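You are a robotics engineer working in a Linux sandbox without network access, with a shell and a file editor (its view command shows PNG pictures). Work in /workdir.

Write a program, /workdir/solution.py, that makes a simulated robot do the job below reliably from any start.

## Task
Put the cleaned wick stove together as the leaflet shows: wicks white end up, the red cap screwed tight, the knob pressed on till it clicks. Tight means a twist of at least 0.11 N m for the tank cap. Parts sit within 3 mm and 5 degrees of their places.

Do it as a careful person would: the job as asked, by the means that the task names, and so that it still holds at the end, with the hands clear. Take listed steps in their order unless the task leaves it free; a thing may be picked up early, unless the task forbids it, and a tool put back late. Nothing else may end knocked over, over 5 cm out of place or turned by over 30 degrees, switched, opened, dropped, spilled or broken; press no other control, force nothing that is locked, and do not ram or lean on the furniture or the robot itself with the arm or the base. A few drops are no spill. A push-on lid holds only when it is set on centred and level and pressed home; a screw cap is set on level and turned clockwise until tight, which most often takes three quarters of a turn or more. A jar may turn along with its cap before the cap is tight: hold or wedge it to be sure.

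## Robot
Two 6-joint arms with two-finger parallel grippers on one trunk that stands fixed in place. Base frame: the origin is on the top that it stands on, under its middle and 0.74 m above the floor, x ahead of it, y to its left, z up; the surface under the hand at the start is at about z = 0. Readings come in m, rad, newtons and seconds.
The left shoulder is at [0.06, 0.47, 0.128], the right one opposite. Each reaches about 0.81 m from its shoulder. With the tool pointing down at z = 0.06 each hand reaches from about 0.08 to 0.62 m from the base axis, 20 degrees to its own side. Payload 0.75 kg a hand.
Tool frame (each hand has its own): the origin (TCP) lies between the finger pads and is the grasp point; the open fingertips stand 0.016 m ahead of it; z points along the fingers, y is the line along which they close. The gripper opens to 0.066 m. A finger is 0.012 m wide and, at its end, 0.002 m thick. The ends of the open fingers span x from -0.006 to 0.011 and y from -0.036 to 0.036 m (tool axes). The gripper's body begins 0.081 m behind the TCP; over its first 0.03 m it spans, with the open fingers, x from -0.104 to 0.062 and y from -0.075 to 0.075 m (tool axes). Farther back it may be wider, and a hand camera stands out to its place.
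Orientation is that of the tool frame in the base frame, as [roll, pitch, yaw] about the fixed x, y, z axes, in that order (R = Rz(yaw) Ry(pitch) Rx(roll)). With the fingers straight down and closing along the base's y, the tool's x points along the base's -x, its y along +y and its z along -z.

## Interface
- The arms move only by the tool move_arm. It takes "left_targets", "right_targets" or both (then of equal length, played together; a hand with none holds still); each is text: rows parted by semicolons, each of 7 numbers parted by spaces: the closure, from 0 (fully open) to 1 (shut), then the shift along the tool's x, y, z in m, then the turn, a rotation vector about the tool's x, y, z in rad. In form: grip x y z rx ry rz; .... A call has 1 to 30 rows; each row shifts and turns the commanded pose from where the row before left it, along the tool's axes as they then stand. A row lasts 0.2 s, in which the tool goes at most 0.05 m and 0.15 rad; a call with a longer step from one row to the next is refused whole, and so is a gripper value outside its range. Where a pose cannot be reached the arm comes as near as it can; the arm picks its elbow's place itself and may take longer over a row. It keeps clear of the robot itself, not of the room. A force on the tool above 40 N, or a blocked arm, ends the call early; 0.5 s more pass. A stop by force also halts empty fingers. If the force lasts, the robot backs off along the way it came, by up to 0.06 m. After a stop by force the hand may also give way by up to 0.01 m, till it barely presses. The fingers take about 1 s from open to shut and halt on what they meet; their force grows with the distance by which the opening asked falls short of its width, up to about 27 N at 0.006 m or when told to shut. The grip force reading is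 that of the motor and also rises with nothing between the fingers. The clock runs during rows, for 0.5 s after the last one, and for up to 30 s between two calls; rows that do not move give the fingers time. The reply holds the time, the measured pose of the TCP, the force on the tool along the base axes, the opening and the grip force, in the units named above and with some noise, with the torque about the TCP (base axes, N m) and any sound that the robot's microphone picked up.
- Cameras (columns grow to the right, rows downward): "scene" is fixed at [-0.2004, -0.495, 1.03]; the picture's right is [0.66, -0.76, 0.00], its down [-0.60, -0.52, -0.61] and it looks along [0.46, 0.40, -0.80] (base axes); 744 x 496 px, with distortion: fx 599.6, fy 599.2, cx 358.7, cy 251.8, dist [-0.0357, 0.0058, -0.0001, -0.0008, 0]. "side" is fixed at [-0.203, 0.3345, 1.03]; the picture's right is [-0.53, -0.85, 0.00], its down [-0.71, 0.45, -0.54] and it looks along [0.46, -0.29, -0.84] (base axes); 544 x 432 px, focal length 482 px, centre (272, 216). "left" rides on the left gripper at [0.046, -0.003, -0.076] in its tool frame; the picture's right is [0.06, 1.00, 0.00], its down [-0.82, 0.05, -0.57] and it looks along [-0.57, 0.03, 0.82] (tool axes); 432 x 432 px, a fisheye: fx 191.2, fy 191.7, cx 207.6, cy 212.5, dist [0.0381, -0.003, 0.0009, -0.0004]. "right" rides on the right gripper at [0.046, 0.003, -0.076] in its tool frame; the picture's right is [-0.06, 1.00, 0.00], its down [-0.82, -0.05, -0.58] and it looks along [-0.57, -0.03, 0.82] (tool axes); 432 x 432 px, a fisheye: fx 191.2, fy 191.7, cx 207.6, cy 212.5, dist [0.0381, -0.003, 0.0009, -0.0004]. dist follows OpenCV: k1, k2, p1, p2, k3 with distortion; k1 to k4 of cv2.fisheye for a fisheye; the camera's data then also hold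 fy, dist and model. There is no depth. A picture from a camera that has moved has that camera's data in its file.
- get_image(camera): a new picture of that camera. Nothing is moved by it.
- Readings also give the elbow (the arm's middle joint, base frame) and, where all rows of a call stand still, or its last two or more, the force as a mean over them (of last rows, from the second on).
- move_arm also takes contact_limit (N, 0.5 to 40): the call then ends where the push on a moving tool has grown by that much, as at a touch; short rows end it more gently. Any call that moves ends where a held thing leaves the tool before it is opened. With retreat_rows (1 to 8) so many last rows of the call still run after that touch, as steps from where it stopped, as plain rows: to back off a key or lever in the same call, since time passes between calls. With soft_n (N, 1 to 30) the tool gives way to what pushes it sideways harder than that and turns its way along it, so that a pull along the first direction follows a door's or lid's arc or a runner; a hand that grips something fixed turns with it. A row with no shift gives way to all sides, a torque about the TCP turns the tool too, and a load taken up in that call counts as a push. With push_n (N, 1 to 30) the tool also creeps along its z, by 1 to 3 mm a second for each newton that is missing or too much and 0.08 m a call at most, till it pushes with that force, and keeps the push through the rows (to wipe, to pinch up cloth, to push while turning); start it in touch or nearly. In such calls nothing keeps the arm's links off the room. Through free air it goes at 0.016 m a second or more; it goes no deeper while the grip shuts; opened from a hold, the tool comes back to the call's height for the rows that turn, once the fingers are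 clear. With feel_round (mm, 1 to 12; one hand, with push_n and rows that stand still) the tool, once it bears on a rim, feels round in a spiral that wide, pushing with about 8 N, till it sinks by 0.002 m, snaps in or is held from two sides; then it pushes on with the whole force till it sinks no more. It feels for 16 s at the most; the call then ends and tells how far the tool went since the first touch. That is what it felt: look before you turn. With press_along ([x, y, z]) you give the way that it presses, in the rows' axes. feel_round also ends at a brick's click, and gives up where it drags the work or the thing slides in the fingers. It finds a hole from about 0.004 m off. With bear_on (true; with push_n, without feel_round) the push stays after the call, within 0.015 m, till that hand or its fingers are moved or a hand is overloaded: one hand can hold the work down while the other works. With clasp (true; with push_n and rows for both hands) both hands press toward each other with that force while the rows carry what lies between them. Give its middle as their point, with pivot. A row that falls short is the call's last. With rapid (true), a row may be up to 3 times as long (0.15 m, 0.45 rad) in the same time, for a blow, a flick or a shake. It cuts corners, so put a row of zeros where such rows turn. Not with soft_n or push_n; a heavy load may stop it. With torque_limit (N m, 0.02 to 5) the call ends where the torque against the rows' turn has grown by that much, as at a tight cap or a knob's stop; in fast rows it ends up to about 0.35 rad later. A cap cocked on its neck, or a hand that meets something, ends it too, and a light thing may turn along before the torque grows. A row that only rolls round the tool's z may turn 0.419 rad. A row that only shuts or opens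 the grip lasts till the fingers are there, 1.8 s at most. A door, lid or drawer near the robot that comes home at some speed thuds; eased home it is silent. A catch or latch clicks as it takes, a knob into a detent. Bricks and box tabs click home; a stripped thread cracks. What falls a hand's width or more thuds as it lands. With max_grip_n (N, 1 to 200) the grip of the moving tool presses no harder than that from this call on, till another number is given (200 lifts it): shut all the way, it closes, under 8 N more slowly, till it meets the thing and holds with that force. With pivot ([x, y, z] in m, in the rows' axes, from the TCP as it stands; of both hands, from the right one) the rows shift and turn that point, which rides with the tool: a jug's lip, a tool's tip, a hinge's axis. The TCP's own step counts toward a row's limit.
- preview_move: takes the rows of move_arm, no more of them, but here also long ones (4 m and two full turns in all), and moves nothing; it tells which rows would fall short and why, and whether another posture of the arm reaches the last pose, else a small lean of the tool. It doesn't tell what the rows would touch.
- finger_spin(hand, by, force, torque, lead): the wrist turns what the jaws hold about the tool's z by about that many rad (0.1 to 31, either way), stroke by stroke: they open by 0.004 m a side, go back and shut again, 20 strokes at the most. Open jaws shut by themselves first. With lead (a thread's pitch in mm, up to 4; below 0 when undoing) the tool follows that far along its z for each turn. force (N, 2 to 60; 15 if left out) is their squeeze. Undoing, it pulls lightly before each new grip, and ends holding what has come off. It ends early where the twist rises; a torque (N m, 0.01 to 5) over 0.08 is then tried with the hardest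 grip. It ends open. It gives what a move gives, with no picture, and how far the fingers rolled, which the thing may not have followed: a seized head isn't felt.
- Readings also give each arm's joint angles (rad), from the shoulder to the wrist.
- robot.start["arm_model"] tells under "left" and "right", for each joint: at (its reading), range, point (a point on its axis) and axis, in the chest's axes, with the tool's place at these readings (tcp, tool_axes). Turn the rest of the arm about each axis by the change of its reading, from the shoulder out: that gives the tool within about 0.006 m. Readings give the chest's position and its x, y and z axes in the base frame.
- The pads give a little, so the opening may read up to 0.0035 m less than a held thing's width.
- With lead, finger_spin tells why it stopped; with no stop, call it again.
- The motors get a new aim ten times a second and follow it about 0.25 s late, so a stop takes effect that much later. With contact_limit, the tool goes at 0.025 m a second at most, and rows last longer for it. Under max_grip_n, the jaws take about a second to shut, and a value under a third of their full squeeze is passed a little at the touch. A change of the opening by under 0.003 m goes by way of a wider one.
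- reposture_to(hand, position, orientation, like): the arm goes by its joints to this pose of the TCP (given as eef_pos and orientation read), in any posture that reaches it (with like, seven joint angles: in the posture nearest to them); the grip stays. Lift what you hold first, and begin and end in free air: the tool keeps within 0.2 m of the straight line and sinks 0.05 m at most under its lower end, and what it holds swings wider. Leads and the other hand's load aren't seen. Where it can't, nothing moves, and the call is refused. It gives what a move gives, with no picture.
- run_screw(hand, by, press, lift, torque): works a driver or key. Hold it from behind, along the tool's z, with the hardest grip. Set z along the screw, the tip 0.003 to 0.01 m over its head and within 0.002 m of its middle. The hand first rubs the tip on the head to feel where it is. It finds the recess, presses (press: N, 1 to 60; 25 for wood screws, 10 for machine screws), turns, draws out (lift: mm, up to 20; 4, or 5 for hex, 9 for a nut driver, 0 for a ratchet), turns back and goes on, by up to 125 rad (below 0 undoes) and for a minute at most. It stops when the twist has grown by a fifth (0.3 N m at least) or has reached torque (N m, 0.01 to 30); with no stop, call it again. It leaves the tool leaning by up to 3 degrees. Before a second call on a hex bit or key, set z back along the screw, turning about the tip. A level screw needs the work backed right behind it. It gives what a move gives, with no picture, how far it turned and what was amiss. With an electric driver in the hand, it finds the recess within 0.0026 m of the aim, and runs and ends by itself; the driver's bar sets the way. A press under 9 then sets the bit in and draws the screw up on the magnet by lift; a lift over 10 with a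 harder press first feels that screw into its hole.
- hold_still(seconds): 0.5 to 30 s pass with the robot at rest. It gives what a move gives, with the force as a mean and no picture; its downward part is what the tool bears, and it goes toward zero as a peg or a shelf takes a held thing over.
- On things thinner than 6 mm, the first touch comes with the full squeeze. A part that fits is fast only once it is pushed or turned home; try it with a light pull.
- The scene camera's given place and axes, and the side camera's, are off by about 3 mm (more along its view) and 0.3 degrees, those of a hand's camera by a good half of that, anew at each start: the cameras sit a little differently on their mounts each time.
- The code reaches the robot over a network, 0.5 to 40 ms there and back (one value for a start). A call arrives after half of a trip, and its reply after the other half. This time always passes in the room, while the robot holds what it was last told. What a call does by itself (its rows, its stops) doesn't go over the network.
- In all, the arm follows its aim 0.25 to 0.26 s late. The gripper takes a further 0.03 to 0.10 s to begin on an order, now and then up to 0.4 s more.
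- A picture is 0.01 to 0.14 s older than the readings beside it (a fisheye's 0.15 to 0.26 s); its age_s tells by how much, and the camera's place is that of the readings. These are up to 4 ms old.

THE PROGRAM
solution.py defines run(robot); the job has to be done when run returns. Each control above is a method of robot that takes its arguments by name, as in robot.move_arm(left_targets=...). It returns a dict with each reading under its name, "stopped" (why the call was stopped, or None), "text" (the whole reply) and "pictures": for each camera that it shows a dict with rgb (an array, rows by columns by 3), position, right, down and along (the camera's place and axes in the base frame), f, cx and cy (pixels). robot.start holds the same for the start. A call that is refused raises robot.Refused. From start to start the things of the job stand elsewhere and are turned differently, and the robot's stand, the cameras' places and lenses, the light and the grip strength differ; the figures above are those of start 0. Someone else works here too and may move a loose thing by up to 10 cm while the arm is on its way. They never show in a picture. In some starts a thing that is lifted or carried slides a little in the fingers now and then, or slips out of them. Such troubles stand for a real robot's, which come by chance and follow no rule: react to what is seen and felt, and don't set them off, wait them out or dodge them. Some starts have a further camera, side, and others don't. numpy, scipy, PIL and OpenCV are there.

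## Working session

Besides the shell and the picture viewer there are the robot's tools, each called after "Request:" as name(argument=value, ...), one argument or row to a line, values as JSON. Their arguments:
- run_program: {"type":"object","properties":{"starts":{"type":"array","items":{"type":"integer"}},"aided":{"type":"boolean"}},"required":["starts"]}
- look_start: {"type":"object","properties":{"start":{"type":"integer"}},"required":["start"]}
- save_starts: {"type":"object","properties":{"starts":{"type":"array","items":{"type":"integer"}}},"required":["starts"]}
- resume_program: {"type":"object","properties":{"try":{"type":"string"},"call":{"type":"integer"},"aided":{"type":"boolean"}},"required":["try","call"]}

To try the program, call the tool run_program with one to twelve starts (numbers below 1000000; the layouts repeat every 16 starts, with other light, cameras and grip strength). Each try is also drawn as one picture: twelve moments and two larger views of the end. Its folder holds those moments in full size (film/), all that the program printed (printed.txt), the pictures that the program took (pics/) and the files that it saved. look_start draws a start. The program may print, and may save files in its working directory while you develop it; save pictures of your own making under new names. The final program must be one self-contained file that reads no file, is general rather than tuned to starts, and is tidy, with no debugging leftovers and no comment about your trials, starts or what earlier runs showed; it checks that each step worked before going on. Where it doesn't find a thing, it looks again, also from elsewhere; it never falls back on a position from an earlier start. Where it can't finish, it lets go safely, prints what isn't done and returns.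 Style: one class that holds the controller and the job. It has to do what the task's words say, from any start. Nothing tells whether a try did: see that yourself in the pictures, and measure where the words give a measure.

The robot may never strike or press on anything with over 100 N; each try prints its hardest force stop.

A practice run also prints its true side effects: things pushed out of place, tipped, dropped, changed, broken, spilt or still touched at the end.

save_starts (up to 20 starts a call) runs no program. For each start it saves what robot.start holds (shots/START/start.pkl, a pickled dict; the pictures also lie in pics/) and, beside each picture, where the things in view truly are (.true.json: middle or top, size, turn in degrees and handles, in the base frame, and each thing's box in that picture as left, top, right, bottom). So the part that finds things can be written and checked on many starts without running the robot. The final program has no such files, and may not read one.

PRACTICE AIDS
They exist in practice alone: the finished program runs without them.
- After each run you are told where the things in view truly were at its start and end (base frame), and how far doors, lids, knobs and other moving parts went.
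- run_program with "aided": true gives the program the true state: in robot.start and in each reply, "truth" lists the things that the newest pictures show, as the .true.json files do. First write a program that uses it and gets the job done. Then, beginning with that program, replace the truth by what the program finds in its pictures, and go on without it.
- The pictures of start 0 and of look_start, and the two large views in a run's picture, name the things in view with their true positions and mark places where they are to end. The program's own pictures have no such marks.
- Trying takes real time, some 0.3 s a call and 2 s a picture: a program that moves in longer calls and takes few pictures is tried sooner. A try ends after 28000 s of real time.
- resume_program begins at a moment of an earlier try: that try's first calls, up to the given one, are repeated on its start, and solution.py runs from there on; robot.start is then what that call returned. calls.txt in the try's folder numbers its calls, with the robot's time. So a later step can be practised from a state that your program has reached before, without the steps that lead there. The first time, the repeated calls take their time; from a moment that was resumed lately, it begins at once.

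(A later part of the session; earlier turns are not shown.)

```bash
cd /workdir && cat src/c_vision.py src/d_shapes.py
```

```text
# ---------------------------------------------------------------- pictures

def make_view(picture):
    """A picture with its lens and the camera's pose."""
    u, _, v = np.linalg.svd(np.array([picture[k] for k in ("right", "down", "along")], float).T)
    rgb = np.asarray(picture["rgb"], np.float32)
    view = SimpleNamespace(
        pose=pose(picture["position"], u @ v),
        focal=np.array([picture["f"], picture.get("fy", picture["f"])]),
        centre=np.array([picture["cx"], picture["cy"]]),
        dist=np.array(picture.get("dist", np.zeros(5)), float),
        fisheye=picture.get("model") == "fisheye",
        rgb=cv2.GaussianBlur(rgb, (0, 0), 0.55),
        clear=np.zeros(rgb.shape[:2], np.uint8))
    view.clear[3:-3, 3:-3] = 1
    middle = view.rgb[40:200, 80:-80]
    view.grain = np.percentile(length(middle[:, 1:] - middle[:, :-1]), 35)
    if view.fisheye:
        rows, columns = np.indices(view.clear.shape)
        view.clear[np.hypot(columns - view.centre[0], rows - view.centre[1]) > 1.12 * view.focal[0]] = 0
    return view


def project(view, points):
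    """The pixels of points in the base frame."""
    x, y, z = np.moveaxis(carry(inverse(view.pose), points), -1, 0)
    if view.fisheye:
        radius = np.maximum(np.hypot(x, y), 1e-9)
        angle = np.minimum(np.arctan2(radius, z), 1.7)
        scale = angle * np.polyval([*view.dist[3::-1], 1], angle ** 2) / radius
        flat = x * scale, y * scale
    else:
        k1, k2, p1, p2, k3 = view.dist
        x, y = np.clip([x / np.maximum(z, 1e-3), y / np.maximum(z, 1e-3)], -1.2, 1.2)
        r2 = x * x + y * y
        scale = np.polyval([k3, k2, k1, 1], r2)
        flat = (x * scale + 2 * p1 * x * y + p2 * (r2 + 2 * x * x),
                y * scale + 2 * p2 * x * y + p1 * (r2 + 2 * y * y))
    return np.stack(flat, -1) * view.focal + view.centre


def sample(image, pixels, mode=cv2.INTER_LINEAR):
    """The image's values at an array of pixels."""
    grid = np.asarray(pixels, np.float32)
    if grid.size == 0:
        return np.zeros(grid.shape[:-1] + image.shape[2:], image.dtype)
    values = cv2.remap(image, grid.reshape(-1, grid.shape[-2], 2), None, mode)
    return values.reshape(grid.shape[:-1] + image.shape[2:])


def in_sight(view, pixels):
    return sample(view.clear, pixels, cv2.INTER_NEAREST) > 0


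def outline(shape, eye, focal):
    """Points on a shape's edges as seen from `eye`, a few pixels apart, with their tangents."""
    lines = list(shape.lines)
    for x, y, foot, top, radius, _ in shape.walls:
        towards = eye[:2] - (x, y)
        if length(towards) > 1.05 * radius and top - foot > 5 * MM:
            for side in (-1, 1):
                dx, dy = polar(radius, np.arctan2(towards[1], towards[0]) + side * np.arccos(radius / length(towards)))
                lines.append(np.array([(x + dx, y + dy, foot), (x + dx, y + dy, top)]))
    points, tangents = [], []
    for x, y, z, radius, fillet in shape.rings:
        count = int(np.clip(2 * np.pi * radius * focal / length(eye - (x, y, z)) / 2.5, 8, 140))
        outward = np.c_[(*polar(1, np.arange(count) * 2 * np.pi / count), np.zeros(count))]
        ring, tangent = (x, y, z) + radius * outward, outward[:, [1, 0, 2]] * (-1, 1, 1)
        if fillet:
            # A rounded rim shows only where the line of sight grazes it.
            normal = unit(np.cross(tangent, ring - eye))
            normal *= np.sign(normal[:, 2:] * fillet)
            grazed = (normal * outward).sum(1) > 0
            ring, tangent = (ring + abs(fillet) * (normal - outward) - fillet * UP)[grazed], tangent[grazed]
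        points.append(ring)
        tangents.append(tangent)
    for start, end in lines:
        count = int(np.clip(focal * length(unit(start - eye) - unit(end - eye)) / 2.5, 1, 40))
        points.append(start + np.outer((np.arange(count) + 0.5) / count, end - start))
        tangents.append(np.tile(unit(end - start), (count, 1)))
    return np.vstack(points), np.vstack(tangents)


def hidden(points, eye, shape, frame, margin):
    """Which points lie behind the shape's round bodies, each grown by `margin`."""
    back = inverse(frame)
    start = carry(back, points)[:, None]
    way = carry(back, eye) - start
    x, y, foot, top, radius, bore = shape.bodies.T
    dx, dy, rise = start[..., 0] - x, start[..., 1] - y, way[..., 2] + 1e-9
    ends = np.array([foot - margin - start[..., 2], top + margin - start[..., 2]]) / rise
    speed = way[..., 0] ** 2 + way[..., 1] ** 2 + 1e-12
    nearest = -(dx * way[..., 0] + dy * way[..., 1]) / speed
    miss = dx * dx + dy * dy - nearest ** 2 * speed
    outer = np.sqrt(np.maximum((radius + margin) ** 2 - miss, 0) / speed)
    inner = np.sqrt(np.maximum(np.where(bore > 0, bore - margin, 0) ** 2 - miss, 0) / speed)
    enter = np.maximum(np.maximum(ends.min(0), nearest - outer), 0)
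    leave = np.minimum(np.minimum(ends.max(0), nearest + outer), 1)
    return ((enter < leave) & ((enter < nearest - inner) | (leave > nearest + inner))).any(1)


def visible(view, points, shape, frame, others):
    eye = view.pose[:3, 3]
    seen = in_sight(view, project(view, points)) & ~hidden(points, eye, shape, frame, -0.15 * MM)
    for other, other_frame in others:
        seen &= ~hidden(points, eye, other, other_frame, 0.6 * MM)
    return seen


def edge_probes(view, shape, frame, others, reach):
    """Searches across the shape's expected outline for edges, `reach` pixels to either side."""
    points, tangents = outline(shape, carry(inverse(frame), view.pose[:3, 3]), view.focal[0])
    points, tangents = carry(frame, points), tangents @ frame[:3, :3].T
    seen = visible(view, points, shape, frame, others)
    if seen.sum() < 12:
        return None
    points, tangents = points[seen], tangents[seen]
    pixels = project(view, points)
    flow = (project(view, points[:, None] + 1e-5 * np.eye(3)) - pixels[:, None]) / 1e-5
    along = unit(np.einsum("nk,nkp->np", tangents, flow))
    normal = along[:, ::-1] * (1, -1)
    shift = np.einsum("nkp,np->nk", flow, normal)
    steps = np.arange(-reach - 1, reach + 1.1, 0.5)
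    grid = pixels[:, None] + steps[:, None] * normal[:, None]
    colours = sum(sample(view.rgb, grid + k * along[:, None], cv2.INTER_CUBIC) for k in (-1, 0, 1)) / 3
    slope = length(colours[:, 2:] - colours[:, :-2])
    before, here, after = slope[:, :-2], slope[:, 1:-1], slope[:, 2:]
    peak = (here > before) & (here >= after) & in_sight(view, grid[:, 2:-2])
    contrast = np.maximum(here - 1.5 - 1.5 * view.grain, 0)
    return SimpleNamespace(
        seen=seen, pixels=pixels, normal=normal,
        slopes=np.c_[shift, np.cross(points - frame[:3, 3], shift)],
        offsets=steps[2:-2] + peak * 0.25 * (after - before) / np.maximum(2 * here - before - after, 1e-6),
        strength=peak * contrast / (contrast + 4))


def best_twist(probes, covariance, reach):
    """The twist within the given spread that lays most of the outline on edges."""
    random = np.random.default_rng(0)
    root = np.linalg.cholesky(covariance)
    slopes = (probes.slopes @ root).astype(np.float32)
    gains, axes = np.linalg.eigh(slopes.T @ slopes / len(slopes))
    gains = np.sqrt(np.maximum(gains, 1e-9))
    thin = slice(None, None, len(slopes) // 400 + 1)
    slopes, strength = slopes[thin], np.pad(probes.strength[thin], ((0, 0), (8, 8)))
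    rows = np.arange(len(slopes))
    guesses = np.vstack([np.zeros(6), 1.2 * random.standard_normal((1500, 6))])
    for width, keep in ((1.6, 40), (1.1, 20), (0.8, 8), (0.6, 1)):
        bell = np.exp(-0.5 * (np.arange(-7, 8) / 2 / width) ** 2)
        field = np.max([weight * np.roll(strength, k - 7, 1) for k, weight in enumerate(bell)], 0)
        cells = np.clip(2 * (guesses @ slopes.T + reach) + 8.5, 0, field.shape[1] - 1).astype(int)
        score = field[rows, cells].mean(1) - 0.002 * (guesses ** 2).sum(1)
        best = guesses[np.argsort(-score)[:keep]]
        scatter = random.standard_normal((800, 6)) * np.minimum(0.4 * width / gains, 0.6) @ axes.T
        guesses = np.vstack([best, np.repeat(best, 800 // keep, 0) + scatter])
    return root @ best[0]


def fit_shape(view, shape, guess, covariance, others=()):
    """Fits a shape's outline to a picture. Gives its pose, what the picture alone tells of it
    (information), the pose's covariance, and the share of the outline that lies on edges."""
    probes = edge_probes(view, shape, guess, others, 1)
    if probes is None:
        return None
    play = np.sqrt(np.einsum("ni,ij,nj->n", probes.slopes, covariance, probes.slopes))
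    reach = int(np.clip(3 * np.percentile(play, 90) + 2, 4, 40))
    frame = nudged(guess, best_twist(edge_probes(view, shape, guess, others, reach), covariance, reach))
    prior = np.linalg.inv(covariance)
    for width in (1.2, 0.8, 0.7):
        probes = edge_probes(view, shape, frame, others, 4)
        if probes is None:
            return None
        rows, step, strayed = np.arange(len(probes.slopes)), np.zeros(6), twist_between(guess, frame)
        for _ in range(6):
            gaps = probes.offsets - (probes.slopes @ step)[:, None]
            pull = probes.strength * np.exp(-0.5 * (gaps / width) ** 2)
            chosen = pull.argmax(1)
            weight = pull[rows, chosen]
            weighted = probes.slopes.T * weight / (0.5 + weight.sum() / 100)
            information = weighted @ probes.slopes
            step = np.linalg.solve(information + prior, weighted @ probes.offsets[rows, chosen] - prior @ strayed)
        frame = nudged(frame, step)
    return SimpleNamespace(pose=frame, information=information, covariance=np.linalg.inv(information + prior),
                           support=weight.mean(), count=len(weight), share=probes.seen.mean())



def blot(view, points):
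    """Masks what a convex body hides."""
    hull = cv2.convexHull(np.round(project(view, points)).astype(np.int32))
    cv2.fillConvexPoly(view.clear, hull, 0)
    cv2.polylines(view.clear, [hull], True, 0, 3)


# ---------------------------------------------------------------- shapes, in millimetres

def drum(radius, foot, top, bore=0, at=(0, 0), fillet=0, rims=("foot", "top")):
    """An upright cylinder or tube, and those of its rims that show as edges."""
    rings = [(*at, z, radius, sign * fillet) for rim, z, sign in (("foot", foot, -1), ("top", top, 1)) if rim in rims]
    inset = 0.38 * fillet
    return dict(walls=[(*at, foot, top, radius, bore)], bodies=[(*at, foot + inset, top - inset, radius - inset, bore)],
                rings=rings + ([(*at, top, bore, 0)] if bore else []))


def circle(radius, z, at=(0, 0)):
    return dict(rings=[(*at, z, radius, 0)])


def filling(radius, foot, top, places):
    """Round bodies that take up room but show no edges."""
    return dict(bodies=[(*at, foot, top, radius, 0) for at in places])


def make_shape(*pieces):
    fields = dict(walls=(-1, 6), bodies=(-1, 6), rings=(-1, 5), lines=(-1, 2, 3))
    return SimpleNamespace(**{name: MM * np.reshape([row for piece in pieces for row in piece.get(name, ())], size)
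                              for name, size in fields.items()})


def around(radius, count, first=0.0):
    return [polar(radius, first + 2 * np.pi * k / count) for k in range(count)]


def fin(angle, inner, outer, half, top):
    corners = np.array([(inner, -half, top), (outer, -half, top), (outer, half, top), (inner, half, top)])
    corners = corners @ spin(2, angle).T
    return dict(lines=list(zip(corners, np.roll(corners, 1, 0))),
                **filling(half, 16, top, [polar(r, angle) for r in np.linspace(inner + half, outer - half, 4)]))


def finger_edges(width):
    """The edges of the fingers and their rail that the hand's camera sees, in the tool's frame."""
    corners = np.array([(17.3, 20.8, -27), (9.2, 0.3, 15.8), (-0.7, 0, 14.7), (-24.4, 6.55, -50),
                        (27.2, 23, -46.8), (27.2, 14, -46.8)]) + (0, width / MM / 2, 0)
    lines = [corners[[a, b]] * (1, side, 1) for a, b in ((0, 1), (1, 2), (2, 3), (4, 5)) for side in (-1, 1)]
    return make_shape(dict(lines=lines + [[(-49.7, -25, -66.4), (-49.7, 25, -66.4)]]))


def block(near, far, step):
    """Points that fill the room between two rectangles, each given as (z, x from, x to, y from, y to)."""
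    points = []
    for z, x0, x1, y0, y1 in np.linspace(near, far, int(abs(near[0] - far[0]) / step) + 2):
        points += [(x, y, z) for x in np.linspace(x0, x1, int((x1 - x0) / step) + 2)
                   for y in np.linspace(y0, y1, int((y1 - y0) / step) + 2)]
    return np.array(points) * MM


FINGER_BLOCKS = (block((16, -1, 9.5, -0.2, 1.5), (-58, -28, 24, 6, 30), 13),
                 block((-46, 10, 30, 5, 25), (-81, -24, 30, 4, 26), 20))
HAND_BODY = np.vstack([block((-81, -22, 20, -75, 75), (-106, -22, 20, -75, 75), 15),
                       block((-70, 46, 62, -9, 9), (-100, 20, 62, -9, 9), 19),
                       block((-100, -104, -40, -22, 22), (-135, -104, -40, -22, 22), 18),
                       block((-120, -32, 32, -32, 32), (-220, -32, 32, -32, 32), 33)])


def finger_blocks(width):
    return [(points + (0, width / 2, 0)) * (1, side, 1) for points in FINGER_BLOCKS for side in (-1, 1)]


TUBES, POSTS = around(48, 8, 22.5 * DEG), around(113, 3)
FILLER, SPINDLE = polar(104, 201 * DEG), polar(104, 159 * DEG)
TANK = make_shape(drum(124.5, 10, 62, fillet=4), drum(30, 62, 108, rims=("top",)),
                  drum(13.5, 62, 79.5, 10.5, FILLER), drum(8, 62, 80, at=SPINDLE), drum(3, 80, 92, at=SPINDLE, rims=()),
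                  *[drum(8.3, 62, 119.7, 6.4, at) for at in TUBES],
                  *[drum(7.6, 62, 200, at=at, rims=("top",)) for at in POSTS],
                  *[drum(3.8, 200, 214, at=at, rims=()) for at in POSTS])


def kind(shape, seats, entry, grip, width, mass, tilts, offset=0, turns=0, squeeze=27, short=0):
    """What is known of a part: its places on the tank, the height of its foot where it enters them, the
    height, width and distance from its axis at which it is held, the tilts of the hand that suit it, the
    number of turns that leave it the same (0: round), and how far above its place it is let go."""
    return dict(shape=shape, seats=[pose(MM * np.array(seat)) for seat in seats], entry=(entry - seats[0][2]) * MM,
                grip=grip * MM, width=width * MM, mass=mass, tilts=DEG * np.array(tilts), offset=offset * MM,
                turns=turns, squeeze=squeeze, short=short * MM,
                size=2 * shape.bodies[:, 4].max(), height=shape.rings[:, 2].max())


SMALL = (-15, 0, 10, 20, 30)
KINDS = dict(
    strainer=kind(make_shape(drum(9.2, 0, 16.5, rims=("foot",)), drum(13, 16.5, 18), circle(9, 18)),
                  [(*FILLER, 63)], entry=79.5, grip=15.5, width=26, mass=0.01, tilts=SMALL, squeeze=12, short=6),
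    knob=kind(make_shape(drum(14, 0, 20.7, rims=("foot",)), circle(12.9, 21.7)),
              [(*SPINDLE, 80)], entry=92, grip=11, width=28, mass=0.01, tilts=SMALL),
    cap=kind(make_shape(drum(18, 0, 17, rims=("foot",)), circle(16.7, 18)),
             [(*FILLER, 68)], entry=81, grip=9, width=36, mass=0.01, tilts=SMALL),
    ring=kind(make_shape(drum(82, 0, 8.5, 79.1), filling(82, 0, 3.5, [(0, 0)]), drum(33.5, 3.7, 9, rims=("foot",)),
                         drum(13.5, 9, 40, fillet=1, rims=("top",)), *[circle(9.2, 3.7, at) for at in TUBES]),
              [(0, 0, 108)], entry=119.7, grip=24, width=27, mass=0.15, tilts=(0, 10, 20), turns=8),
    wick=kind(make_shape(drum(5.5, 0, 68, fillet=1)),
              [(*at, 62) for at in TUBES], entry=119.7, grip=58, width=11, mass=0.005,
              tilts=(0, 10, 20, 25, 30, 35, 40, 45), squeeze=15, short=10),
    inner=kind(make_shape(drum(37.5, 0, 70, 34.1, rims=("top",))),
               [(0, 0, 111.5)], entry=117, grip=56, width=3.3, mass=0.07, tilts=(0, 10), offset=35.8),
    spreader=kind(make_shape(drum(33, 0, 8.5, rims=()), drum(40, 8.5, 10.5), drum(8.1, 10.5, 26.5)),
                  [(0, 0, 173)], entry=181.5, grip=19, width=16, mass=0.05, tilts=(0, 10, 20)),
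    middle=kind(make_shape(drum(61.5, 0, 85, 58, rims=("top",))),
                [(0, 0, 111.5)], entry=119.7, grip=67, width=3.3, mass=0.12, tilts=(0, 10), offset=59.8),
    outer=kind(make_shape(drum(77.5, 0, 100, 74.5), circle(74.5, 0)),
               [(0, 0, 111.5)], entry=116.5, grip=82, width=3, mass=0.18, tilts=(0, 10), offset=76),
    stand=kind(make_shape(drum(106, 0, 4.8, 84.3), circle(84.3, 0), *[drum(11, 0, 4.8, 5, at) for at in POSTS],
                          *[fin((30 + 60 * k) * DEG, 51, 102.4, 2.6, 32) for k in range(6)]),
               [(0, 0, 200)], entry=216, grip=24, width=51.5, mass=0.2, tilts=(20, 25, 30, 35, 40, 45),
               offset=76.7, turns=3))

# The robot's own mast and shoulders, and the planes (normal, offset) of table, side wall and leaflet.
FIXTURES = np.array([(0, 0, 0, 0.11, 0.047, 0), (0, 0, 0, 0.9, 0.025, 0),
                     *[(x, y, 0, top, radius, 0) for x, y, _ in SHOULDERS.values()
                       for top, radius in ((0.015, 0.105), (0.17, 0.06))]])
BOUNDS = np.array([(0, 0, 1, -0.002), (0, 1, 0, 0.625), (-0.87, 0, 0.49, 0.485)])


def standing(shape, frame):
    """A shape's bodies in the base frame."""
    x, y, foot, top, radius, bore = shape.bodies.T
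    ends = carry(frame, [np.c_[x, y, foot], np.c_[x, y, top]])
    sway = radius * np.sin(lean_of(frame))
    return np.c_[ends.mean(0)[:, :2], ends[..., 2].min(0) - sway, ends[..., 2].max(0) + sway,
                 radius + length((ends[1] - ends[0])[:, :2]) / 2, bore]


def skin(shape):
    """Points spread over a shape's bodies."""
    return np.array([(x + dx, y + dy, z) for x, y, foot, top, radius, _ in shape.bodies
                     for z in np.linspace(foot, top, int((top - foot) / 0.025) + 1)
                     for dx, dy in around(radius, int(radius / 0.003) + 2)])


def crowding(points, margins, bodies):
    """0 where all points keep their margin from all bodies and bounds; 1 more for each one touched."""
    low, high = points.min(0) - margins.max(), points.max(0) + margins.max()
    x, y, foot, top, radius, _ = bodies.T
    near = ((np.c_[x + radius, y + radius, top] > low) & (np.c_[x - radius, y - radius, foot] < high)).all(1)
    x, y, foot, top, radius, bore = bodies[near].T
    out = np.hypot(points[:, :1] - x, points[:, 1:2] - y)
    across = np.maximum(out - radius, np.where(bore > 0, bore - out, -1))
    along = np.maximum(points[:, 2:] - top, foot - points[:, 2:])
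    gaps = np.where((across > 0) & (along > 0), np.hypot(across, along), np.maximum(across, along))
    gaps = np.c_[gaps, points @ BOUNDS[:, :3].T + BOUNDS[:, 3]]
    return np.square(np.clip(1 - (gaps / margins[:, None]).min(0), 0, 2)).sum()
```

```bash
cd /workdir && cat src/m_class.py src/n_plan.py
```

```text
class StoveAssembler:
    """Keeps one joint estimate of the arms' errors and the things' poses, and does the job by it."""

    def __init__(self, robot):
        self.robot = robot
        self.state, self.covariance = np.zeros(0), np.zeros((0, 0))
        self.things = []
        self.arms = [SimpleNamespace(name=name, shoulder=shoulder, joints=None, closure=0.0, held=None,
                                     trail=np.zeros((2, 6))) for name, shoulder in SHOULDERS.items()]
        self.left, self.right = self.arms
        for arm in self.arms:
            arm.errors = self.allot(np.diag(np.r_[JOINT_DOUBT, FLEX_DOUBT] ** 2))
            arm.slack = self.allot(SLACK)
            arm.camera = self.new_node(arm, np.eye(4), spread(2 * MM, 2 * MM, 0.2 * DEG, 0.2 * DEG), name=arm.name)
            arm.fingers = self.new_node(arm, np.eye(4), spread(0, 0, 0, 0), name="fingers", size=0.1)
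        self.take_readings(robot.start)
        for arm in self.arms:
            arm.command = chain(arm.shoulder, arm.joints).tool

    # ------------------------------------------------------------ the estimate

    def allot(self, covariance):
        cells = slice(len(self.state), len(self.state) + len(covariance))
        self.state = np.pad(self.state, (0, len(covariance)))
        self.covariance = np.pad(self.covariance, (0, len(covariance)))
        self.covariance[cells, cells] = covariance
        return cells

    def new_node(self, parent, frame, doubt, **fields):
        node = SimpleNamespace(cells=self.allot(doubt), **fields)
        self.attach(node, parent, frame, doubt)
        return node

    def attach(self, node, parent, frame, doubt, pivot=None):
        """Starts a node's estimate anew: `frame` in its parent (an arm, a node or None for the table),
        uncertain by `doubt` about the pose `pivot`."""
        node.parent, node.pivot = parent, frame if pivot is None else pivot
        node.frame = inverse(node.pivot) @ frame
        self.state[node.cells] = self.covariance[node.cells] = self.covariance[:, node.cells] = 0
        self.covariance[node.cells, node.cells] = doubt

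    def posture(self, arm, joints):
        return chain(arm.shoulder, joints, arm.held.mass if arm.held else 0.0)

    def locate(self, node):
        """The true pose of a tool or node, and its slopes by the state."""
        slopes = np.zeros((6, len(self.state)))
        if node is None:
            return np.eye(4), slopes
        if hasattr(node, "shoulder"):
            torque = self.posture(node, node.joints).torque
            offset, flex = self.state[node.errors].reshape(2, 6)
            links = chain(node.shoulder, node.joints + offset + flex * torque)
            slopes[:, node.errors], slopes[:, node.slack] = np.c_[links.slopes, links.slopes * torque], np.eye(6)
            return nudged(links.tool, self.state[node.slack]), slopes
        parent, slopes = self.locate(node.parent)
        pivot = parent @ node.pivot
        frame = pivot @ pose(*self.state[node.cells].reshape(2, 3)) @ node.frame
        slopes = lever(frame[:3, 3] - parent[:3, 3]) @ slopes
        slopes[:, node.cells] = lever(frame[:3, 3] - pivot[:3, 3]) @ np.kron(np.eye(2), pivot[:3, :3])
        return frame, slopes

    def where(self, node):
        return self.locate(node)[0]

    def sighting(self, view, thing):
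        """A thing's expected pose in a view, its slopes by the state, and its covariance."""
        view.pose, camera_slopes = self.locate(view.camera)
        frame, slopes = self.locate(thing)
        ray = frame[:3, 3] - view.pose[:3, 3]
        slopes = slopes - lever(ray) @ camera_slopes
        blur = 0.15 * length(ray) / view.focal[0]
        doubt = slopes @ self.covariance @ slopes.T + spread(blur, blur, 2 * blur / thing.size, 2 * blur / thing.size)
        doubt[:3, :3] += np.outer(ray, ray) * (2 * blur / thing.size) ** 2
        return frame, slopes, doubt

    def measure(self, view, thing, slip=0):
        """Fits a thing to a view near its expected pose, from which it may have moved by the covariance `slip`."""
        guess, _, doubt = self.sighting(view, thing)
        others = [(other.shape, self.where(other)) for other in self.things if other is not thing]
        return fit_shape(view, thing.shape, guess, doubt + slip, others)

    def believe(self, view, thing, fit):
        """Takes a fit into the estimate, by an iterated Kalman update."""
        seen, before = inverse(view.pose) @ fit.pose, self.state
        for _ in range(3):
            frame, slopes, doubt = self.sighting(view, thing)
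            gain = np.linalg.solve(doubt, slopes @ self.covariance).T
            self.state = before + gain @ (twist_between(frame, view.pose @ seen) + slopes @ (self.state - before))
        shrunk = self.covariance - gain @ (doubt - np.linalg.inv(np.linalg.inv(doubt) + fit.information)) @ gain.T
        self.covariance = (shrunk + shrunk.T) / 2
        view.pose = self.where(view.camera)

    def observe(self, view, thing, support=0.4):
        fit = self.measure(view, thing)
        if fit is None or fit.support < support:
            return None
        self.believe(view, thing, fit)
        return fit

    def look(self, arm):
        """A picture from the hand at rest; the fingers tell how the camera sits, and are then masked."""
        self.take_readings(self.robot.hold_still(seconds=0.5))
        view = make_view(self.robot.get_image(camera=arm.name)["pictures"][arm.name])
        view.camera = arm.camera
        arm.camera.pivot = inverse(chain(arm.shoulder, arm.joints).tool) @ view.pose
        if not arm.held and arm.width > 30 * MM:
            arm.fingers.shape = finger_edges(arm.width)
            self.observe(view, arm.fingers, 0.55)
        view.pose, tool = self.where(arm.camera), self.where(arm)
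        for points in finger_blocks(arm.width):
            blot(view, carry(tool, points))
        view.clear[362:] = 0
        return view

    # ------------------------------------------------------------ motion

    def take_readings(self, reply):
        for arm in self.arms:
            turn = Rotation.from_euler("xyz", reply[f"{arm.name}_orientation"]).as_matrix()
            joints = joints_for(arm.shoulder, pose(reply[f"{arm.name}_eef_pos"], turn))
            if arm.joints is not None:
                self.loosen(arm, np.exp(-length(joints - arm.joints) / 0.8))
            arm.joints, arm.width = joints, reply[f"{arm.name}_gripper_width"]
            arm.force, arm.torque = (np.array(reply[f"{arm.name}_wrist_{kind}"]) for kind in ("force", "torque"))
        return reply

    def loosen(self, arm, kept):
        """Forgets all but the share `kept` of what is known of an arm's slack."""
        self.state[arm.slack] *= kept
        self.covariance[arm.slack] *= kept
        self.covariance[:, arm.slack] *= kept
        self.covariance[arm.slack, arm.slack] += (1 - kept ** 2) * SLACK

    def readings_for(self, arm, tool):
        """What the joints read when the tool truly has this pose."""
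        joints = joints_for(arm.shoulder, nudged(tool, -self.state[arm.slack]))
        offset, flex = self.state[arm.errors].reshape(2, 6)
        return joints - offset - flex * self.posture(arm, joints - offset).torque

    def command_for(self, arm, joints, way):
        """The pose to command so that the joints, each moving its `way` (-1 to 1), come to these readings."""
        torque = self.posture(arm, joints).torque
        lead = way * (FRICTION + LOAD_FRICTION * abs(torque) + arm.trail[1]) + arm.trail[0] - SAG * torque
        return chain(arm.shoulder, joints + lead).tool

    def send(self, arm, commands, **options):
        """Plays commanded poses as rows, and gives the last reply."""
        rows = []
        for command in commands:
            twist = twist_between(arm.command, command)
            count = int(max(length(twist[:3]) / 0.049, length(twist[3:]) / 0.149)) + 1
            for _ in range(count):
                rows.append(" ".join(f"{v:.6f}" for v in (arm.closure, *(twist.reshape(2, 3) @ arm.command[:3, :3]).ravel() / count)))
                arm.command = nudged(arm.command, twist / count)
        for first in range(0, len(rows), 30):
            reply = self.robot.move_arm(**{f"{arm.name}_targets": "; ".join(rows[first:first + 30])}, **options)
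            self.take_readings(reply)
            if reply["stopped"] or "out of reach" in reply["text"]:
                arm.command = self.command_for(arm, arm.joints, 0)
                break
        return reply

    def move(self, arm, *waypoints, stride=0.035, **options):
        """Leads the tool through true poses."""
        commands, before = [], arm.joints
        for tool in sweep(arm.shoulder, [self.where(arm), *waypoints], stride):
            joints = self.readings_for(arm, tool)
            commands.append(self.command_for(arm, joints, np.clip((joints - before) / 1e-3, -1, 1)))
            before = joints
        return self.send(arm, commands, **options)

    def settle(self, arm, goal, tolerance=0.5 * MM, point=PINCH):
        """Works off what friction left of a move in free air, till a point of the tool is at its place."""
        for attempt in range(9):
            tool = self.where(arm)
            miss = carry(goal, point) - carry(tool, point)
            aligned = length(twist_between(tool, goal)[3:]) < 0.45 * DEG
            if aligned and length(miss * (1, 1, 0.4)) < tolerance * (1 + attempt / 10):
                return True
            joints = self.readings_for(arm, goal)
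            if aligned:
                slopes = lever(tool[:3, :3] @ point) @ chain(arm.shoulder, arm.joints).slopes
                joints = arm.joints + np.r_[np.linalg.solve(slopes[:3, :3], miss), 0, 0, 0]
            way = np.sign(joints - arm.joints) * (abs(joints - arm.joints) > 0.4e-3)
            arm.command = self.command_for(arm, joints, way)
            self.take_readings(self.robot.reposture_to(
                hand=arm.name, position=arm.command[:3, 3].tolist(),
                orientation=Rotation.from_matrix(arm.command[:3, :3]).as_euler("xyz").tolist(),
                like=np.insert(arm.joints * (1 if arm is self.right else (-1, 1, 1, -1, 1, -1)), 2, 0).tolist()))
            short = np.clip(joints - arm.joints, -0.01, 0.01)
            arm.trail += 0.3 * np.array([abs(way), way]) * short
        return False

    def set_jaws(self, arm, width, **options):
        arm.closure = float(np.clip(1 - width / OPENING, 0, 1))
        return self.send(arm, [arm.command], **options)

    # ------------------------------------------------------------ planning

    def obstacles(self, arm, *ignored, other_hand=True):
        bodies = [FIXTURES] + [standing(thing.shape, self.where(thing)) for thing in self.things
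                               if thing is not arm.held and not any(thing is one for one in ignored)]
        if other_hand:
            tool = self.where(self.other(arm))
            bodies += [[(x, y, z - half, z + half, radius, 0)] for back, half, radius in
                       ((0.02, 0.04, 0.055), (0.1, 0.06, 0.09), (0.2, 0.05, 0.05))
                       for x, y, z in [carry(tool, -back * UP)]]
        return np.vstack(bodies)

    def other(self, arm):
        return self.left if arm is self.right else self.right

    def hull(self, width, cargo=None):
        """Points on the hand and what it carries, and the room that each of them should have."""
        points = np.vstack([HAND_BODY, *finger_blocks(width)])
        if cargo is None:
            return points, np.interp(points[:, 2], (-0.08, 0.016), (0.018, 0.004))
        return np.vstack([points, cargo]), np.full(len(points) + len(cargo), 0.022)

    def strain(self, arm, tool, hull, bodies):
        """How ill a pose suits the arm: 0 with room all round, about 1 at a touch or out of reach."""
        joints = self.readings_for(arm, tool)
        slack = min((joints - JOINT_RANGE[:, 0]).min(), (JOINT_RANGE[:, 1] - joints).min())
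        crook = arm.shoulder + spin(2, joints[0]) @ spin(1, joints[1]) @ (UPPER_ARM * UP) - (0, 0.03, 0)
        return (crowding(np.vstack([carry(tool, hull[0]), crook]), np.r_[hull[1], 0.03], bodies)
                + np.clip(0.3 - slack / 0.15, 0, 3) ** 2)

    def lifted(self, arm, tool, height):
        """The pose raised towards a height, as far as the arm reaches."""
        for rise in np.arange(height - tool[2, 3], 0, -0.005):
            if joints_for(arm.shoulder, raised(tool, rise))[2] > 0.45 and leeway(arm.shoulder, raised(tool, rise)) > -0.06:
                return raised(tool, rise)
        return tool

    def travel(self, arm, goal):
        """Goes to a pose over or round whatever stands in the way."""
        start, bodies, cargo = self.where(arm), self.obstacles(arm), np.zeros((0, 3))
        if arm.held:
            cargo = carry(inverse(start) @ self.where(arm.held), skin(arm.held.shape))
        hull = self.hull(arm.width, cargo)
        routes = [[goal]]
        for height in max(start[2, 3], goal[2, 3]) + np.array([0, 0.03, 0.06, 0.1, 0.14, 0.18]):
            ends = self.lifted(arm, start, height), self.lifted(arm, goal, height)
            routes.append([*ends, goal])
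            near, far = sorted((stance_of(arm.shoulder, end) for end in ends), key=lambda stance: stance[1])
            if far[1] > 0.45 and far[1] - near[1] > 0.08:
                for back, aside in ((0.04, -0.12), (0.04, 0.12), (0.11, -0.13), (0.11, 0.13)):
                    detour = self.lifted(arm, tool_at(arm.shoulder, far + (aside, -back, 0, 0, 0, 0)), height)
                    routes.append([ends[0], detour, ends[1], goal])
        best, least = None, np.inf
        for route in routes:
            poses = sweep(arm.shoulder, [start, *route], 0.02)
            cost = 0.004 * len(poses)
            for tool in poses[:-1]:
                if cost < least and min(length(twist_between(tool, end)) for end in (start, goal)) > 5 * MM:
                    cost += self.strain(arm, tool, hull, bodies)
            if cost < least:
                best, least = route, cost
        self.route_cost = least
        return self.move(arm, *best, stride=0.025 if arm.held else 0.035)

    def viewpoint(self, arm, target, distance, yaws, tilts, ahead=12 * DEG):
        """The best of some poses that show the hand's camera a target beside the fingertips; earlier ones
        are preferred. Gives it with its strain."""
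        hull, bodies = self.hull(arm.width, np.zeros((0, 3))), self.obstacles(arm)
        aim = np.array([0.046, 0, -0.076]) + distance * spin(1, -ahead) @ UP
        tools = [pose(target - pointing(yaw, tilt) @ aim, pointing(yaw, tilt)) for yaw in yaws for tilt in tilts]
        strains = [self.strain(arm, tool, hull, bodies) + 0.005 * k for k, tool in enumerate(tools)]
        return tools[np.argmin(strains)], min(strains)

    def plan(self, part, seat):
        """Chooses the arm, its hold on a part, and the part's turn at its seat, with most room at both ends."""
        start, end = self.where(part), self.where(self.tank) @ seat
        count = 6 if part.turns and part.offset else 24
        yaws, best = np.arange(count) * 2 * np.pi / count, SimpleNamespace(cost=np.inf)
        fitting = np.subtract.outer(range(count), range(count)) % (count // (part.turns or count)) == 0
        wide, narrow = self.hull(min(part.width + 16 * MM, OPENING)), self.hull(part.width + 8 * MM)
        for arm in self.arms:
            bodies = self.obstacles(arm, part, other_hand=False)

            def cost(tool, hull, rise):
                if min(leeway(arm.shoulder, raised(tool, up)) for up in (0, rise)) < -0.05:
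                    return np.inf
                stance = stance_of(arm.shoulder, tool)
                return (self.strain(arm, tool, hull, bodies) + self.strain(arm, raised(tool, rise), hull, bodies)
                        + 0.03 * stance[3] ** 2 + 0.2 * stance[4] ** 2 + 0.3 * stance[1])

            for tilt in part.tilts:
                for offset in {part.offset, -part.offset}:
                    holds = [upright(0, 0, 0, yaw) @ pose((0, offset, part.grip), pointing(0, tilt)) @ pose(-PINCH)
                             for yaw in yaws]
                    taking = [cost(start @ hold, wide, part.height - part.grip + 0.03) for hold in holds]
                    if min(taking) >= best.cost:
                        continue
                    placing = [cost(raised(end @ hold, part.short), narrow, part.entry - part.short + 0.02)
                               for hold in holds]
                    costs = np.where(fitting, np.add.outer(taking, placing), np.inf)
                    i, j = np.unravel_index(costs.argmin(), costs.shape)
                    if costs[i, j] < best.cost:
                        best = SimpleNamespace(cost=costs[i, j], arm=arm, hold=holds[i], tilt=tilt,
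                                               seat=seat @ upright(0, 0, 0, yaws[j] - yaws[i]))
        return best
```

```bash
cd /workdir && cat dev/build.py dev/hooks.py dev/s_cal.py dev/offline.py dev/vz.py dev/sv.py
```

```text
import sys,glob
s=''.join(open(f).read() for f in sorted(glob.glob('/workdir/src/*.py')))
if len(sys.argv)>1:
    s+='\n'+open('/workdir/dev/hooks.py').read()
    for f in sys.argv[1:]: s+='\n'+open(f).read()
open('/workdir/solution.py','w').write(s); compile(s,'solution.py','exec')
import pickle, traceback, io, builtins, time
LOG=[]; TXT=io.StringIO()
np.set_printoptions(suppress=True,linewidth=220,formatter={'float':lambda v:f'{v:.1f}'})
def say(*a): builtins.print(*a,file=TXT)
NAMES={'fuel strainer':'strainer','burner ring':'ring','stove wick':'wick','inner sleeve':'inner','middle sleeve':'middle','outer sleeve':'outer','flame spreader':'spreader','pot stand':'stand','tank cap':'cap'}
class Spy:
    def __init__(s,r): s.r=r; s.start=r.start; s.Refused=r.Refused; s.n=0; s.time=0; s.truth=r.start.get('truth'); s.pic=None
    def __getattr__(s,k):
        f=getattr(s.r,k)
        def g(**kw):
            s.n+=1
            try: r=f(**kw)
            except s.Refused as e: say(s.n,'REFUSED',k,str(e)[:200]); raise
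            s.time=r.get('time',s.time); s.truth=r.get('truth',s.truth)
            if k=='get_image': s.pic=r['pictures'][kw['camera']]
            else:
                extra=[l for l in r['text'].split('\n') if l.strip() and not l.startswith(('time','left_','right_','chest','hardest','stops so','stopped')) and 'allow a turn' not in l]
                if extra or r['stopped']: say(s.n,'  >>',k,r['stopped'],' | '.join(extra)[:400])
            return r
        return g
class Dev(StoveAssembler):
    tag=''
    def __init__(s,r): super().__init__(Spy(r))
    def note(s,v,**k):
        v.log=dict(n=s.robot.n,pic=s.robot.pic,pose=v.pose,clear=np.packbits(v.clear),tag=s.tag,name=v.camera.name,truth=s.robot.truth,things=[(t.name,s.where(t)) for t in s.things],fits=[],**k); LOG.append(v.log)
    def look(s,arm):
        v=super().look(arm); s.note(v,q=arm.joints,w=arm.width,tool=s.where(arm))
        say(s.robot.n,'look',arm.name,s.tag,f't={s.robot.time}'); return v
    def measure(s,v,t,*a,**k):
        g,_,D=s.sighting(v,t); f=super().measure(v,t,*a,**k)
        if f is not None:
            d=twist_between(g,f.pose); f.chi=d@np.linalg.solve(D,d); f.d=d
            if hasattr(v,'log'): v.log['fits'].append((t.name,inverse(v.pose)@g,inverse(v.pose)@f.pose,f.support))
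            if t.name!='fingers' or f.chi>15: say(f'     fit {t.name} s={f.support:.2f} n={f.count} sh={f.share:.2f} chi={f.chi:.0f}',d[:3]/MM,d[3:]/DEG)
        return f
    def believe(s,v,t,f):
        super().believe(v,t,f)
        if hasattr(v,'log'):
            v.log.update(pose=v.pose,things=[(t.name,s.where(t)) for t in s.things])
            if v.camera.parent: v.log['tool']=s.where(v.camera.parent)
    def settle(s,arm,goal,tolerance=.5*MM,point=PINCH):
        n=s.robot.n; m0=carry(goal,point)-carry(s.where(arm),point); r=super().settle(arm,goal,tolerance,point)
        say(s.robot.n,f'   settle {s.robot.n-n} {r}',m0/MM,(carry(goal,point)-carry(s.where(arm),point))/MM); return r
    def truths(s):
        t=s.robot.truth
        return t['things'] if isinstance(t,dict) else t or []
def run(robot):
    s=Dev(robot)
    try: script(s)
    except Exception: print(traceback.format_exc()[-900:])
    finally:
        for a in s.arms: say(a.name,'offsets',s.state[a.errors][:6]/DEG,'flex',s.state[a.errors][6:]*1e3,'cam',s.state[a.camera.cells]*1e3,'trail',a.trail.ravel()*1e3)
        say('cpu',time.process_time())
        pickle.dump(LOG,open('log.pkl','wb')); open('say.txt','w').write(TXT.getvalue())
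def aim(s,arm,target,dist,yaw,tilt,off=12):
    # camera looks at target, `off` degrees from the tool axis toward the fingers
    R=pointing(bearing(arm.shoulder,target)+yaw*DEG,tilt*DEG)
    p=np.array([.046,0,-.076])+dist*np.array([-np.sin(off*DEG),0,np.cos(off*DEG)])
    return pose(np.array(target)-R@p,R)
def high(s,arm,T,z=.27):
    T=raised(T,max(0,z-T[2,3]))
    for k in range(20):
        if leeway(arm.shoulder,T)>-.1: break
        T=raised(T,-.005)
    return T
def hop(s,arm,T,z=.27):
    s.move(arm,high(s,arm,s.where(arm),z),high(s,arm,T,z),T)
def calibrate(s):
    s.tank=s.new_node(None,upright(.335,-.075,0),spread(.005,0,0,.02),name='tank',shape=TANK,size=.25); s.things.append(s.tank)
    for arm in s.arms:
        T=tool_at(arm.shoulder,[bearing(arm.shoulder,(.4,0))*.6,.27,.27,0,-.2,0]); hop(s,arm,T); s.settle(arm,T,1*MM); arm.home=T
    for arm in s.arms:
        s.tag='tank'
        for k,(d,yaw,tilt) in enumerate([(.3,0,25),(.28,45,25),(.28,-45,25),(.36,0,45)] if arm is s.left else [(.3,0,15),(.28,60,8),(.28,-50,15),(.36,0,45)]):
            T=aim(s,arm,(.335,-.075,.08),d,yaw,tilt); say(T[:3,3]/MM,leeway(arm.shoulder,T)); s.move(arm,T); v=s.look(arm)
            if k==0:
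                P=s.covariance.copy()
                for i in range(4):
                    f=s.observe(v,s.tank,.1); s.covariance=P.copy()
            s.observe(v,s.tank)
        s.move(arm,arm.home)
def seed(s,T0):
    for t in T0:
        n=NAMES.get(t['name'])
        if not n: continue
        F=upright(*t['centre'][:2],t['foot_top_z'][0],t['yaw']*DEG+np.pi/2)
        if n=='stand': F=F@pose((-.008,0,0))
        s.things.append(s.new_node(None,F,spread(.003,.0003,0,.03*(n in('ring','stand'))),name=n,**KINDS[n]))
        if n=='wick': s.things.append(s.new_node(None,F,spread(0,0,0,0),name='rack',shape=make_shape(filling(17,0,22,[(0,0)]))))
        if n=='cap': s.things.append(s.new_node(None,F@pose((0,-.08,0)),spread(.004,.0003,0,0),name='knob',**KINDS['knob']))
from vz import *
import json,time
exec(open('/workdir/dev/hooks.py').read().split('class Spy')[0])
exec(open('/workdir/dev/s_cal.py').read())
def world(i):
    st=pickle.load(open(f'/workdir/shots/{i}/start.pkl','rb')); s=StoveAssembler(SimpleNamespace(start=st))
    s.tank=s.new_node(None,upright(.335,-.075,0),spread(.005,0,0,.02),name='tank',shape=TANK,size=.25); s.things.append(s.tank)
    seed(s,truth(i)); return s
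def truth(i):
    T={}
    for f in glob.glob(f'/workdir/shots/{i}/pics/*.true.json'):
        for t in json.load(open(f))['things']: T[t['name'],tuple(t['centre'])]=t
    return list(T.values())
if __name__=='__main__':
  for i in map(int,sys.argv[1:]):
    s=world(i)
    for name,K in KINDS.items():
        parts=sorted([t for t in s.things if t.name==name],key=lambda t:s.where(t)[1,3])
        seats=sorted(K['seats'],key=lambda S:-length((s.where(s.tank)@S)[:3,3]-s.left.shoulder))
        for t,S in zip(parts,seats):
            t0=time.time(); p=s.plan(t,S)
            if p.cost==np.inf: print(name,'NONE'); continue
            a=s.where(t)@p.hold; b=s.where(s.tank)@p.seat@p.hold; B=s.obstacles(p.arm,t,other_hand=False)
            f=lambda T:f"{T[:3,3]/MM} yaw {stance_of(p.arm.shoulder,T)[3]/DEG:.0f}"
            print(i,name,p.arm.name,f'cost {p.cost:.2f} tilt {p.tilt/DEG:.0f}',f(a),'%.2f'%s.strain(p.arm,a,s.hull(t.width+.016),B),f(b),'%.2f'%s.strain(p.arm,raised(b,t.short),s.hull(t.width+.008),B),f'{time.time()-t0:.1f}s')
            s.attach(t,s.tank,p.seat,spread(0,0,0,0))
import sys,glob,os,pickle; sys.path.insert(0,'/workdir/dev')
for f in sorted(glob.glob('/workdir/src/*.py')): exec(compile(open(f).read(),f,'exec'))
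np.set_printoptions(suppress=True,linewidth=200,precision=2)
import exp_base
def oldpics(run):
    d=glob.glob(f'/workdir/runs/{run}')[0]
    L=pickle.load(open(d+'/log.pkl','rb'))
    names=[os.path.basename(f)[:3] for f in sorted(glob.glob(d+'/pics/*.png')) if not os.path.basename(f).startswith('000')]
    out={}
    for n,e in zip(names,[e for e in L if 'cam' in e]):
        p=e['r']['pictures'][e['cam']]
        v=make_view(p); v.raw=p['rgb']; v.name=h=e['cam']; v.tag=e['tag']
        if h in('left','right'):
            l=e['last']; v.tool=pose(l[h+'_eef_pos'],Rotation.from_euler('xyz',l[h+'_orientation']).as_matrix()); v.q=exp_base.q6(h,l[h+'_joint angles']); v.w=l[h+'_gripper_width']; v.last=l
        out[n]=v
    return out
def draw(view,items,k=3,box=None,others=(),label='',size=None):
    pts=[]
    for i,(shape,frame) in enumerate(items):
        pr=edge_probes(view,shape,frame,list(others)+items[:i]+items[i+1:],2)
        if pr is None: continue
        w=(pr.strength*np.exp(-.5*(pr.offsets/.7)**2)).max(1)
        pts+=list(zip(pr.pixels,w))
    H,W=view.clear.shape
    if box is None:
        a=np.array([p for p,w in pts]) if pts else np.array([[0,0],[W,H]]); c=(a.min(0)+a.max(0))/2; r=min(max((a.max(0)-a.min(0)).max()/2+10,30),min(H,W)//2-1)
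        c=np.clip(c,r,[W-r,H-r]); box=[int(c[0]-r),int(c[1]-r)]; box+=[box[0]+int(2*r),box[1]+int(2*r)]
    if size: k=size/(box[2]-box[0])
    im=cv2.resize(np.ascontiguousarray(view.raw[box[1]:box[3],box[0]:box[2],::-1]),None,fx=k,fy=k,interpolation=cv2.INTER_CUBIC)
    im=(255*(im/255.)**.7).astype(np.uint8)
    for p,w in pts:
        q=((p-box[:2]+.5)*k-.5)*16
        cv2.circle(im,(int(q[0]),int(q[1])),12,(0,255,0) if w>.25 else (255,0,255),-1,cv2.LINE_AA,4)
    cv2.putText(im,label,(3,14),0,.5,(0,255,255))
    return im
def sheet(ims,cols,out='/workdir/v/a.png'):
    H=max(i.shape[0] for i in ims); W=max(i.shape[1] for i in ims)
    ims=[np.pad(i,((0,H-i.shape[0]),(0,W-i.shape[1]),(0,0))) for i in ims]
    while len(ims)%cols: ims.append(0*ims[0])
    cv2.imwrite(out,np.vstack([np.hstack(ims[i:i+cols]) for i in range(0,len(ims),cols)]))
def rundir(run=''):
    return sorted(glob.glob(f'/workdir/runs/*{run}'))[-1]
def views(run=''):
    out={}
    for e in pickle.load(open(rundir(run)+'/log.pkl','rb')):
        v=make_view(e['pic']); v.read=v.pose; v.raw=e['pic']['rgb']; sh=v.clear.shape
        v.__dict__.update(e); v.clear=np.unpackbits(e['clear'])[:sh[0]*sh[1]].reshape(sh); out[e['n']]=v
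    return out
def shp(n): return TANK if n=='tank' else KINDS[n]['shape'] if n in KINDS else make_shape(filling(17,0,22,[(0,0)]),circle(7,22))
def show(v,only=None,size=600,full=False,fit=False,plain=False):
    T=[(n,v.pose@f) for n,g,f,s in v.fits if n!='fingers'] if fit else v.things
    it=[(shp(n),f) for n,f in T if only is None or n in only]; ot=[(shp(n),f) for n,f in v.things if only is not None and n not in only]
    return draw(v,[] if plain else it,others=ot,size=size,box=[0,0,v.raw.shape[1],v.raw.shape[0]] if full is True else full or None,label=f'{v.n} {v.name} {v.tag}')
from vz import *
# sv.py run size cols spec...   spec = n[:names][:f(ull)|p(lain)|t(fit)|x0,y0,x1,y1]
V=views(sys.argv[1]); ims=[]
for s in sys.argv[4:]:
    a=s.split(':')+['','','']
    ims.append(show(V[int(a[0])],a[1].split(',') if a[1] else None,int(sys.argv[2]),list(map(int,a[3].split(','))) if a[3] else 'f' in a[2] or 'p' in a[2],'t' in a[2],'p' in a[2]))
sheet(ims,int(sys.argv[3]))
```

```bash
cd /workdir && python3 - <<'E'
s=open('dev/vz.py').read().split('\n')
s[1]="SRC=''.join(open(f).read() for f in sorted(glob.glob('/workdir/src/*.py'))); open('/tmp/all.py','w').write(SRC); exec(compile(SRC,'/tmp/all.py','exec'))"
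open('dev/vz.py','w').write('\n'.join(s))
E
cd dev && python3 offline.py 3; ls ../start0/pics ../runs/010_start3; cat ../runs/010_start3/calls.txt | tail -3
```

```text
3 strainer left cost 0.31 tilt 20 [134.8 237.0 30.0] yaw -7 0.00 [237.9 -111.2 93.0] yaw -17 0.00 0.3s
3 knob left cost 0.29 tilt 0 [213.9 164.0 29.0] yaw 48 0.00 [237.9 -41.7 105.0] yaw -19 0.00 0.6s
3 cap left cost 0.38 tilt 30 [206.9 246.8 27.1] yaw 27 0.00 [236.1 -109.2 91.1] yaw 13 0.00 0.4s
3 ring right cost 0.20 tilt 0 [250.0 -493.3 42.0] yaw 3 0.00 [337.8 -72.2 146.0] yaw -10 0.00 0.3s
3 wick right cost 0.42 tilt 20 [262.5 121.1 76.5] yaw -11 0.04 [352.9 -120.2 134.5] yaw 10 0.00 0.8s
3 wick right cost 0.42 tilt 25 [262.4 154.8 76.4] yaw 3 0.00 [377.7 -95.0 134.4] yaw -5 0.00 0.7s
3 wick left cost 0.45 tilt 35 [261.8 196.6 75.8] yaw -21 0.00 [313.3 -116.0 133.8] yaw 22 0.00 0.6s
3 wick left cost 0.36 tilt 25 [261.9 229.0 76.4] yaw -10 0.00 [378.2 -54.6 134.4] yaw -1 0.00 0.5s
3 wick left cost 0.35 tilt 25 [261.9 264.0 76.4] yaw -14 0.00 [289.5 -91.4 134.4] yaw 8 0.00 0.5s
3 wick left cost 0.30 tilt 20 [262.3 297.7 76.5] yaw -5 0.00 [352.9 -29.8 134.5] yaw -0 0.00 0.5s
3 wick left cost 0.36 tilt 20 [262.1 332.5 76.5] yaw 4 0.00 [290.1 -55.7 134.5] yaw 6 0.06 0.5s
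3 wick left cost 0.43 tilt 35 [258.4 368.2 75.8] yaw 12 0.00 [320.0 -27.3 133.8] yaw -73 0.00 0.5s
3 inner right cost 0.23 tilt 0 [315.8 -367.4 74.0] yaw -11 0.00 [363.1 -97.5 181.5] yaw -6 0.00 0.4s
3 spreader right cost 0.24 tilt 0 [138.1 -157.2 33.0] yaw -2 0.00 [337.0 -71.5 206.0] yaw 5 0.00 0.3s
3 middle right cost 0.26 tilt 0 [394.8 -480.2 85.0] yaw 43 0.00 [278.3 -55.7 192.5] yaw 13 0.00 0.3s
3 outer right cost 0.25 tilt 0 [410.0 -445.2 100.0] yaw -23 0.00 [376.5 -138.8 207.5] yaw -16 0.00 0.3s
3 stand left cost 0.42 tilt 30 [401.5 321.7 42.1] yaw 23 0.00 [331.5 1.7 238.1] yaw 60 0.00 0.2s
../runs/010_start3:
calls.txt
film
film.png
log.pkl
pics
printed.txt
say.txt
solution.py

../start0/pics:
000_left.json
000_left.png
000_right.json
000_right.png
000_scene.json
000_scene.png
000_side.json
000_side.png
156 182.1 s move_arm
157 183.1 s hold_still
158 183.1 s get_image
```

View /workdir/start0/pics/000_scene.png

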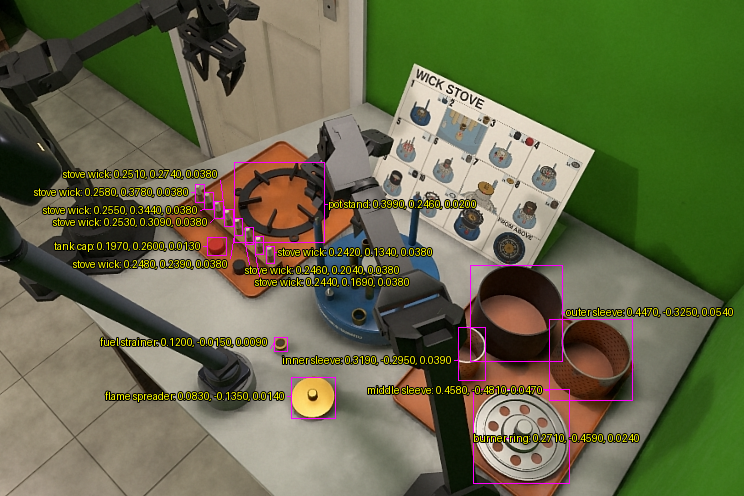

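```bash
cd /workdir && ls v; grep -n "look" runs/010_start3/say.txt | awk '{print $1,$3,$4}' | tr '\n' ';'
```

```text
a.png
b.png
scenes0.png
scenes1.png
scenes2.png
scenes3.png
top.png
7:7 left tank;15:10 left tank;19:13 left tank;23:16 left tank;28:20 right tank;36:23 right tank;40:26 right tank;45:29 right tank;53:35 left stand;62:41 left stand;68:45 left cap;75:49 left cap;80:52 left knob;86:55 left knob;92:59 left wick;103:67 left wick;110:72 left strainer;124:83 left strainer;130:87 right ring;141:95 right ring;151:103 right inner;160:109 right inner;169:116 right spreader;179:123 right spreader;186:128 right middle;193:132 right middle;201:138 right outer;208:142 right outer;217:150 right hands;222:154 right hands;227:158 right hands;
```

```bash
cd /workdir/dev && python3 sv.py '' 500 3 45:cap 49:cap 52:knob 55:knob 72:strainer 83:strainer && cp ../v/a.png ../v/b.png && python3 sv.py '' 600 3 20::p 23::p 26::p 59::p 67::p 154::p
```

```text
(no output)
```

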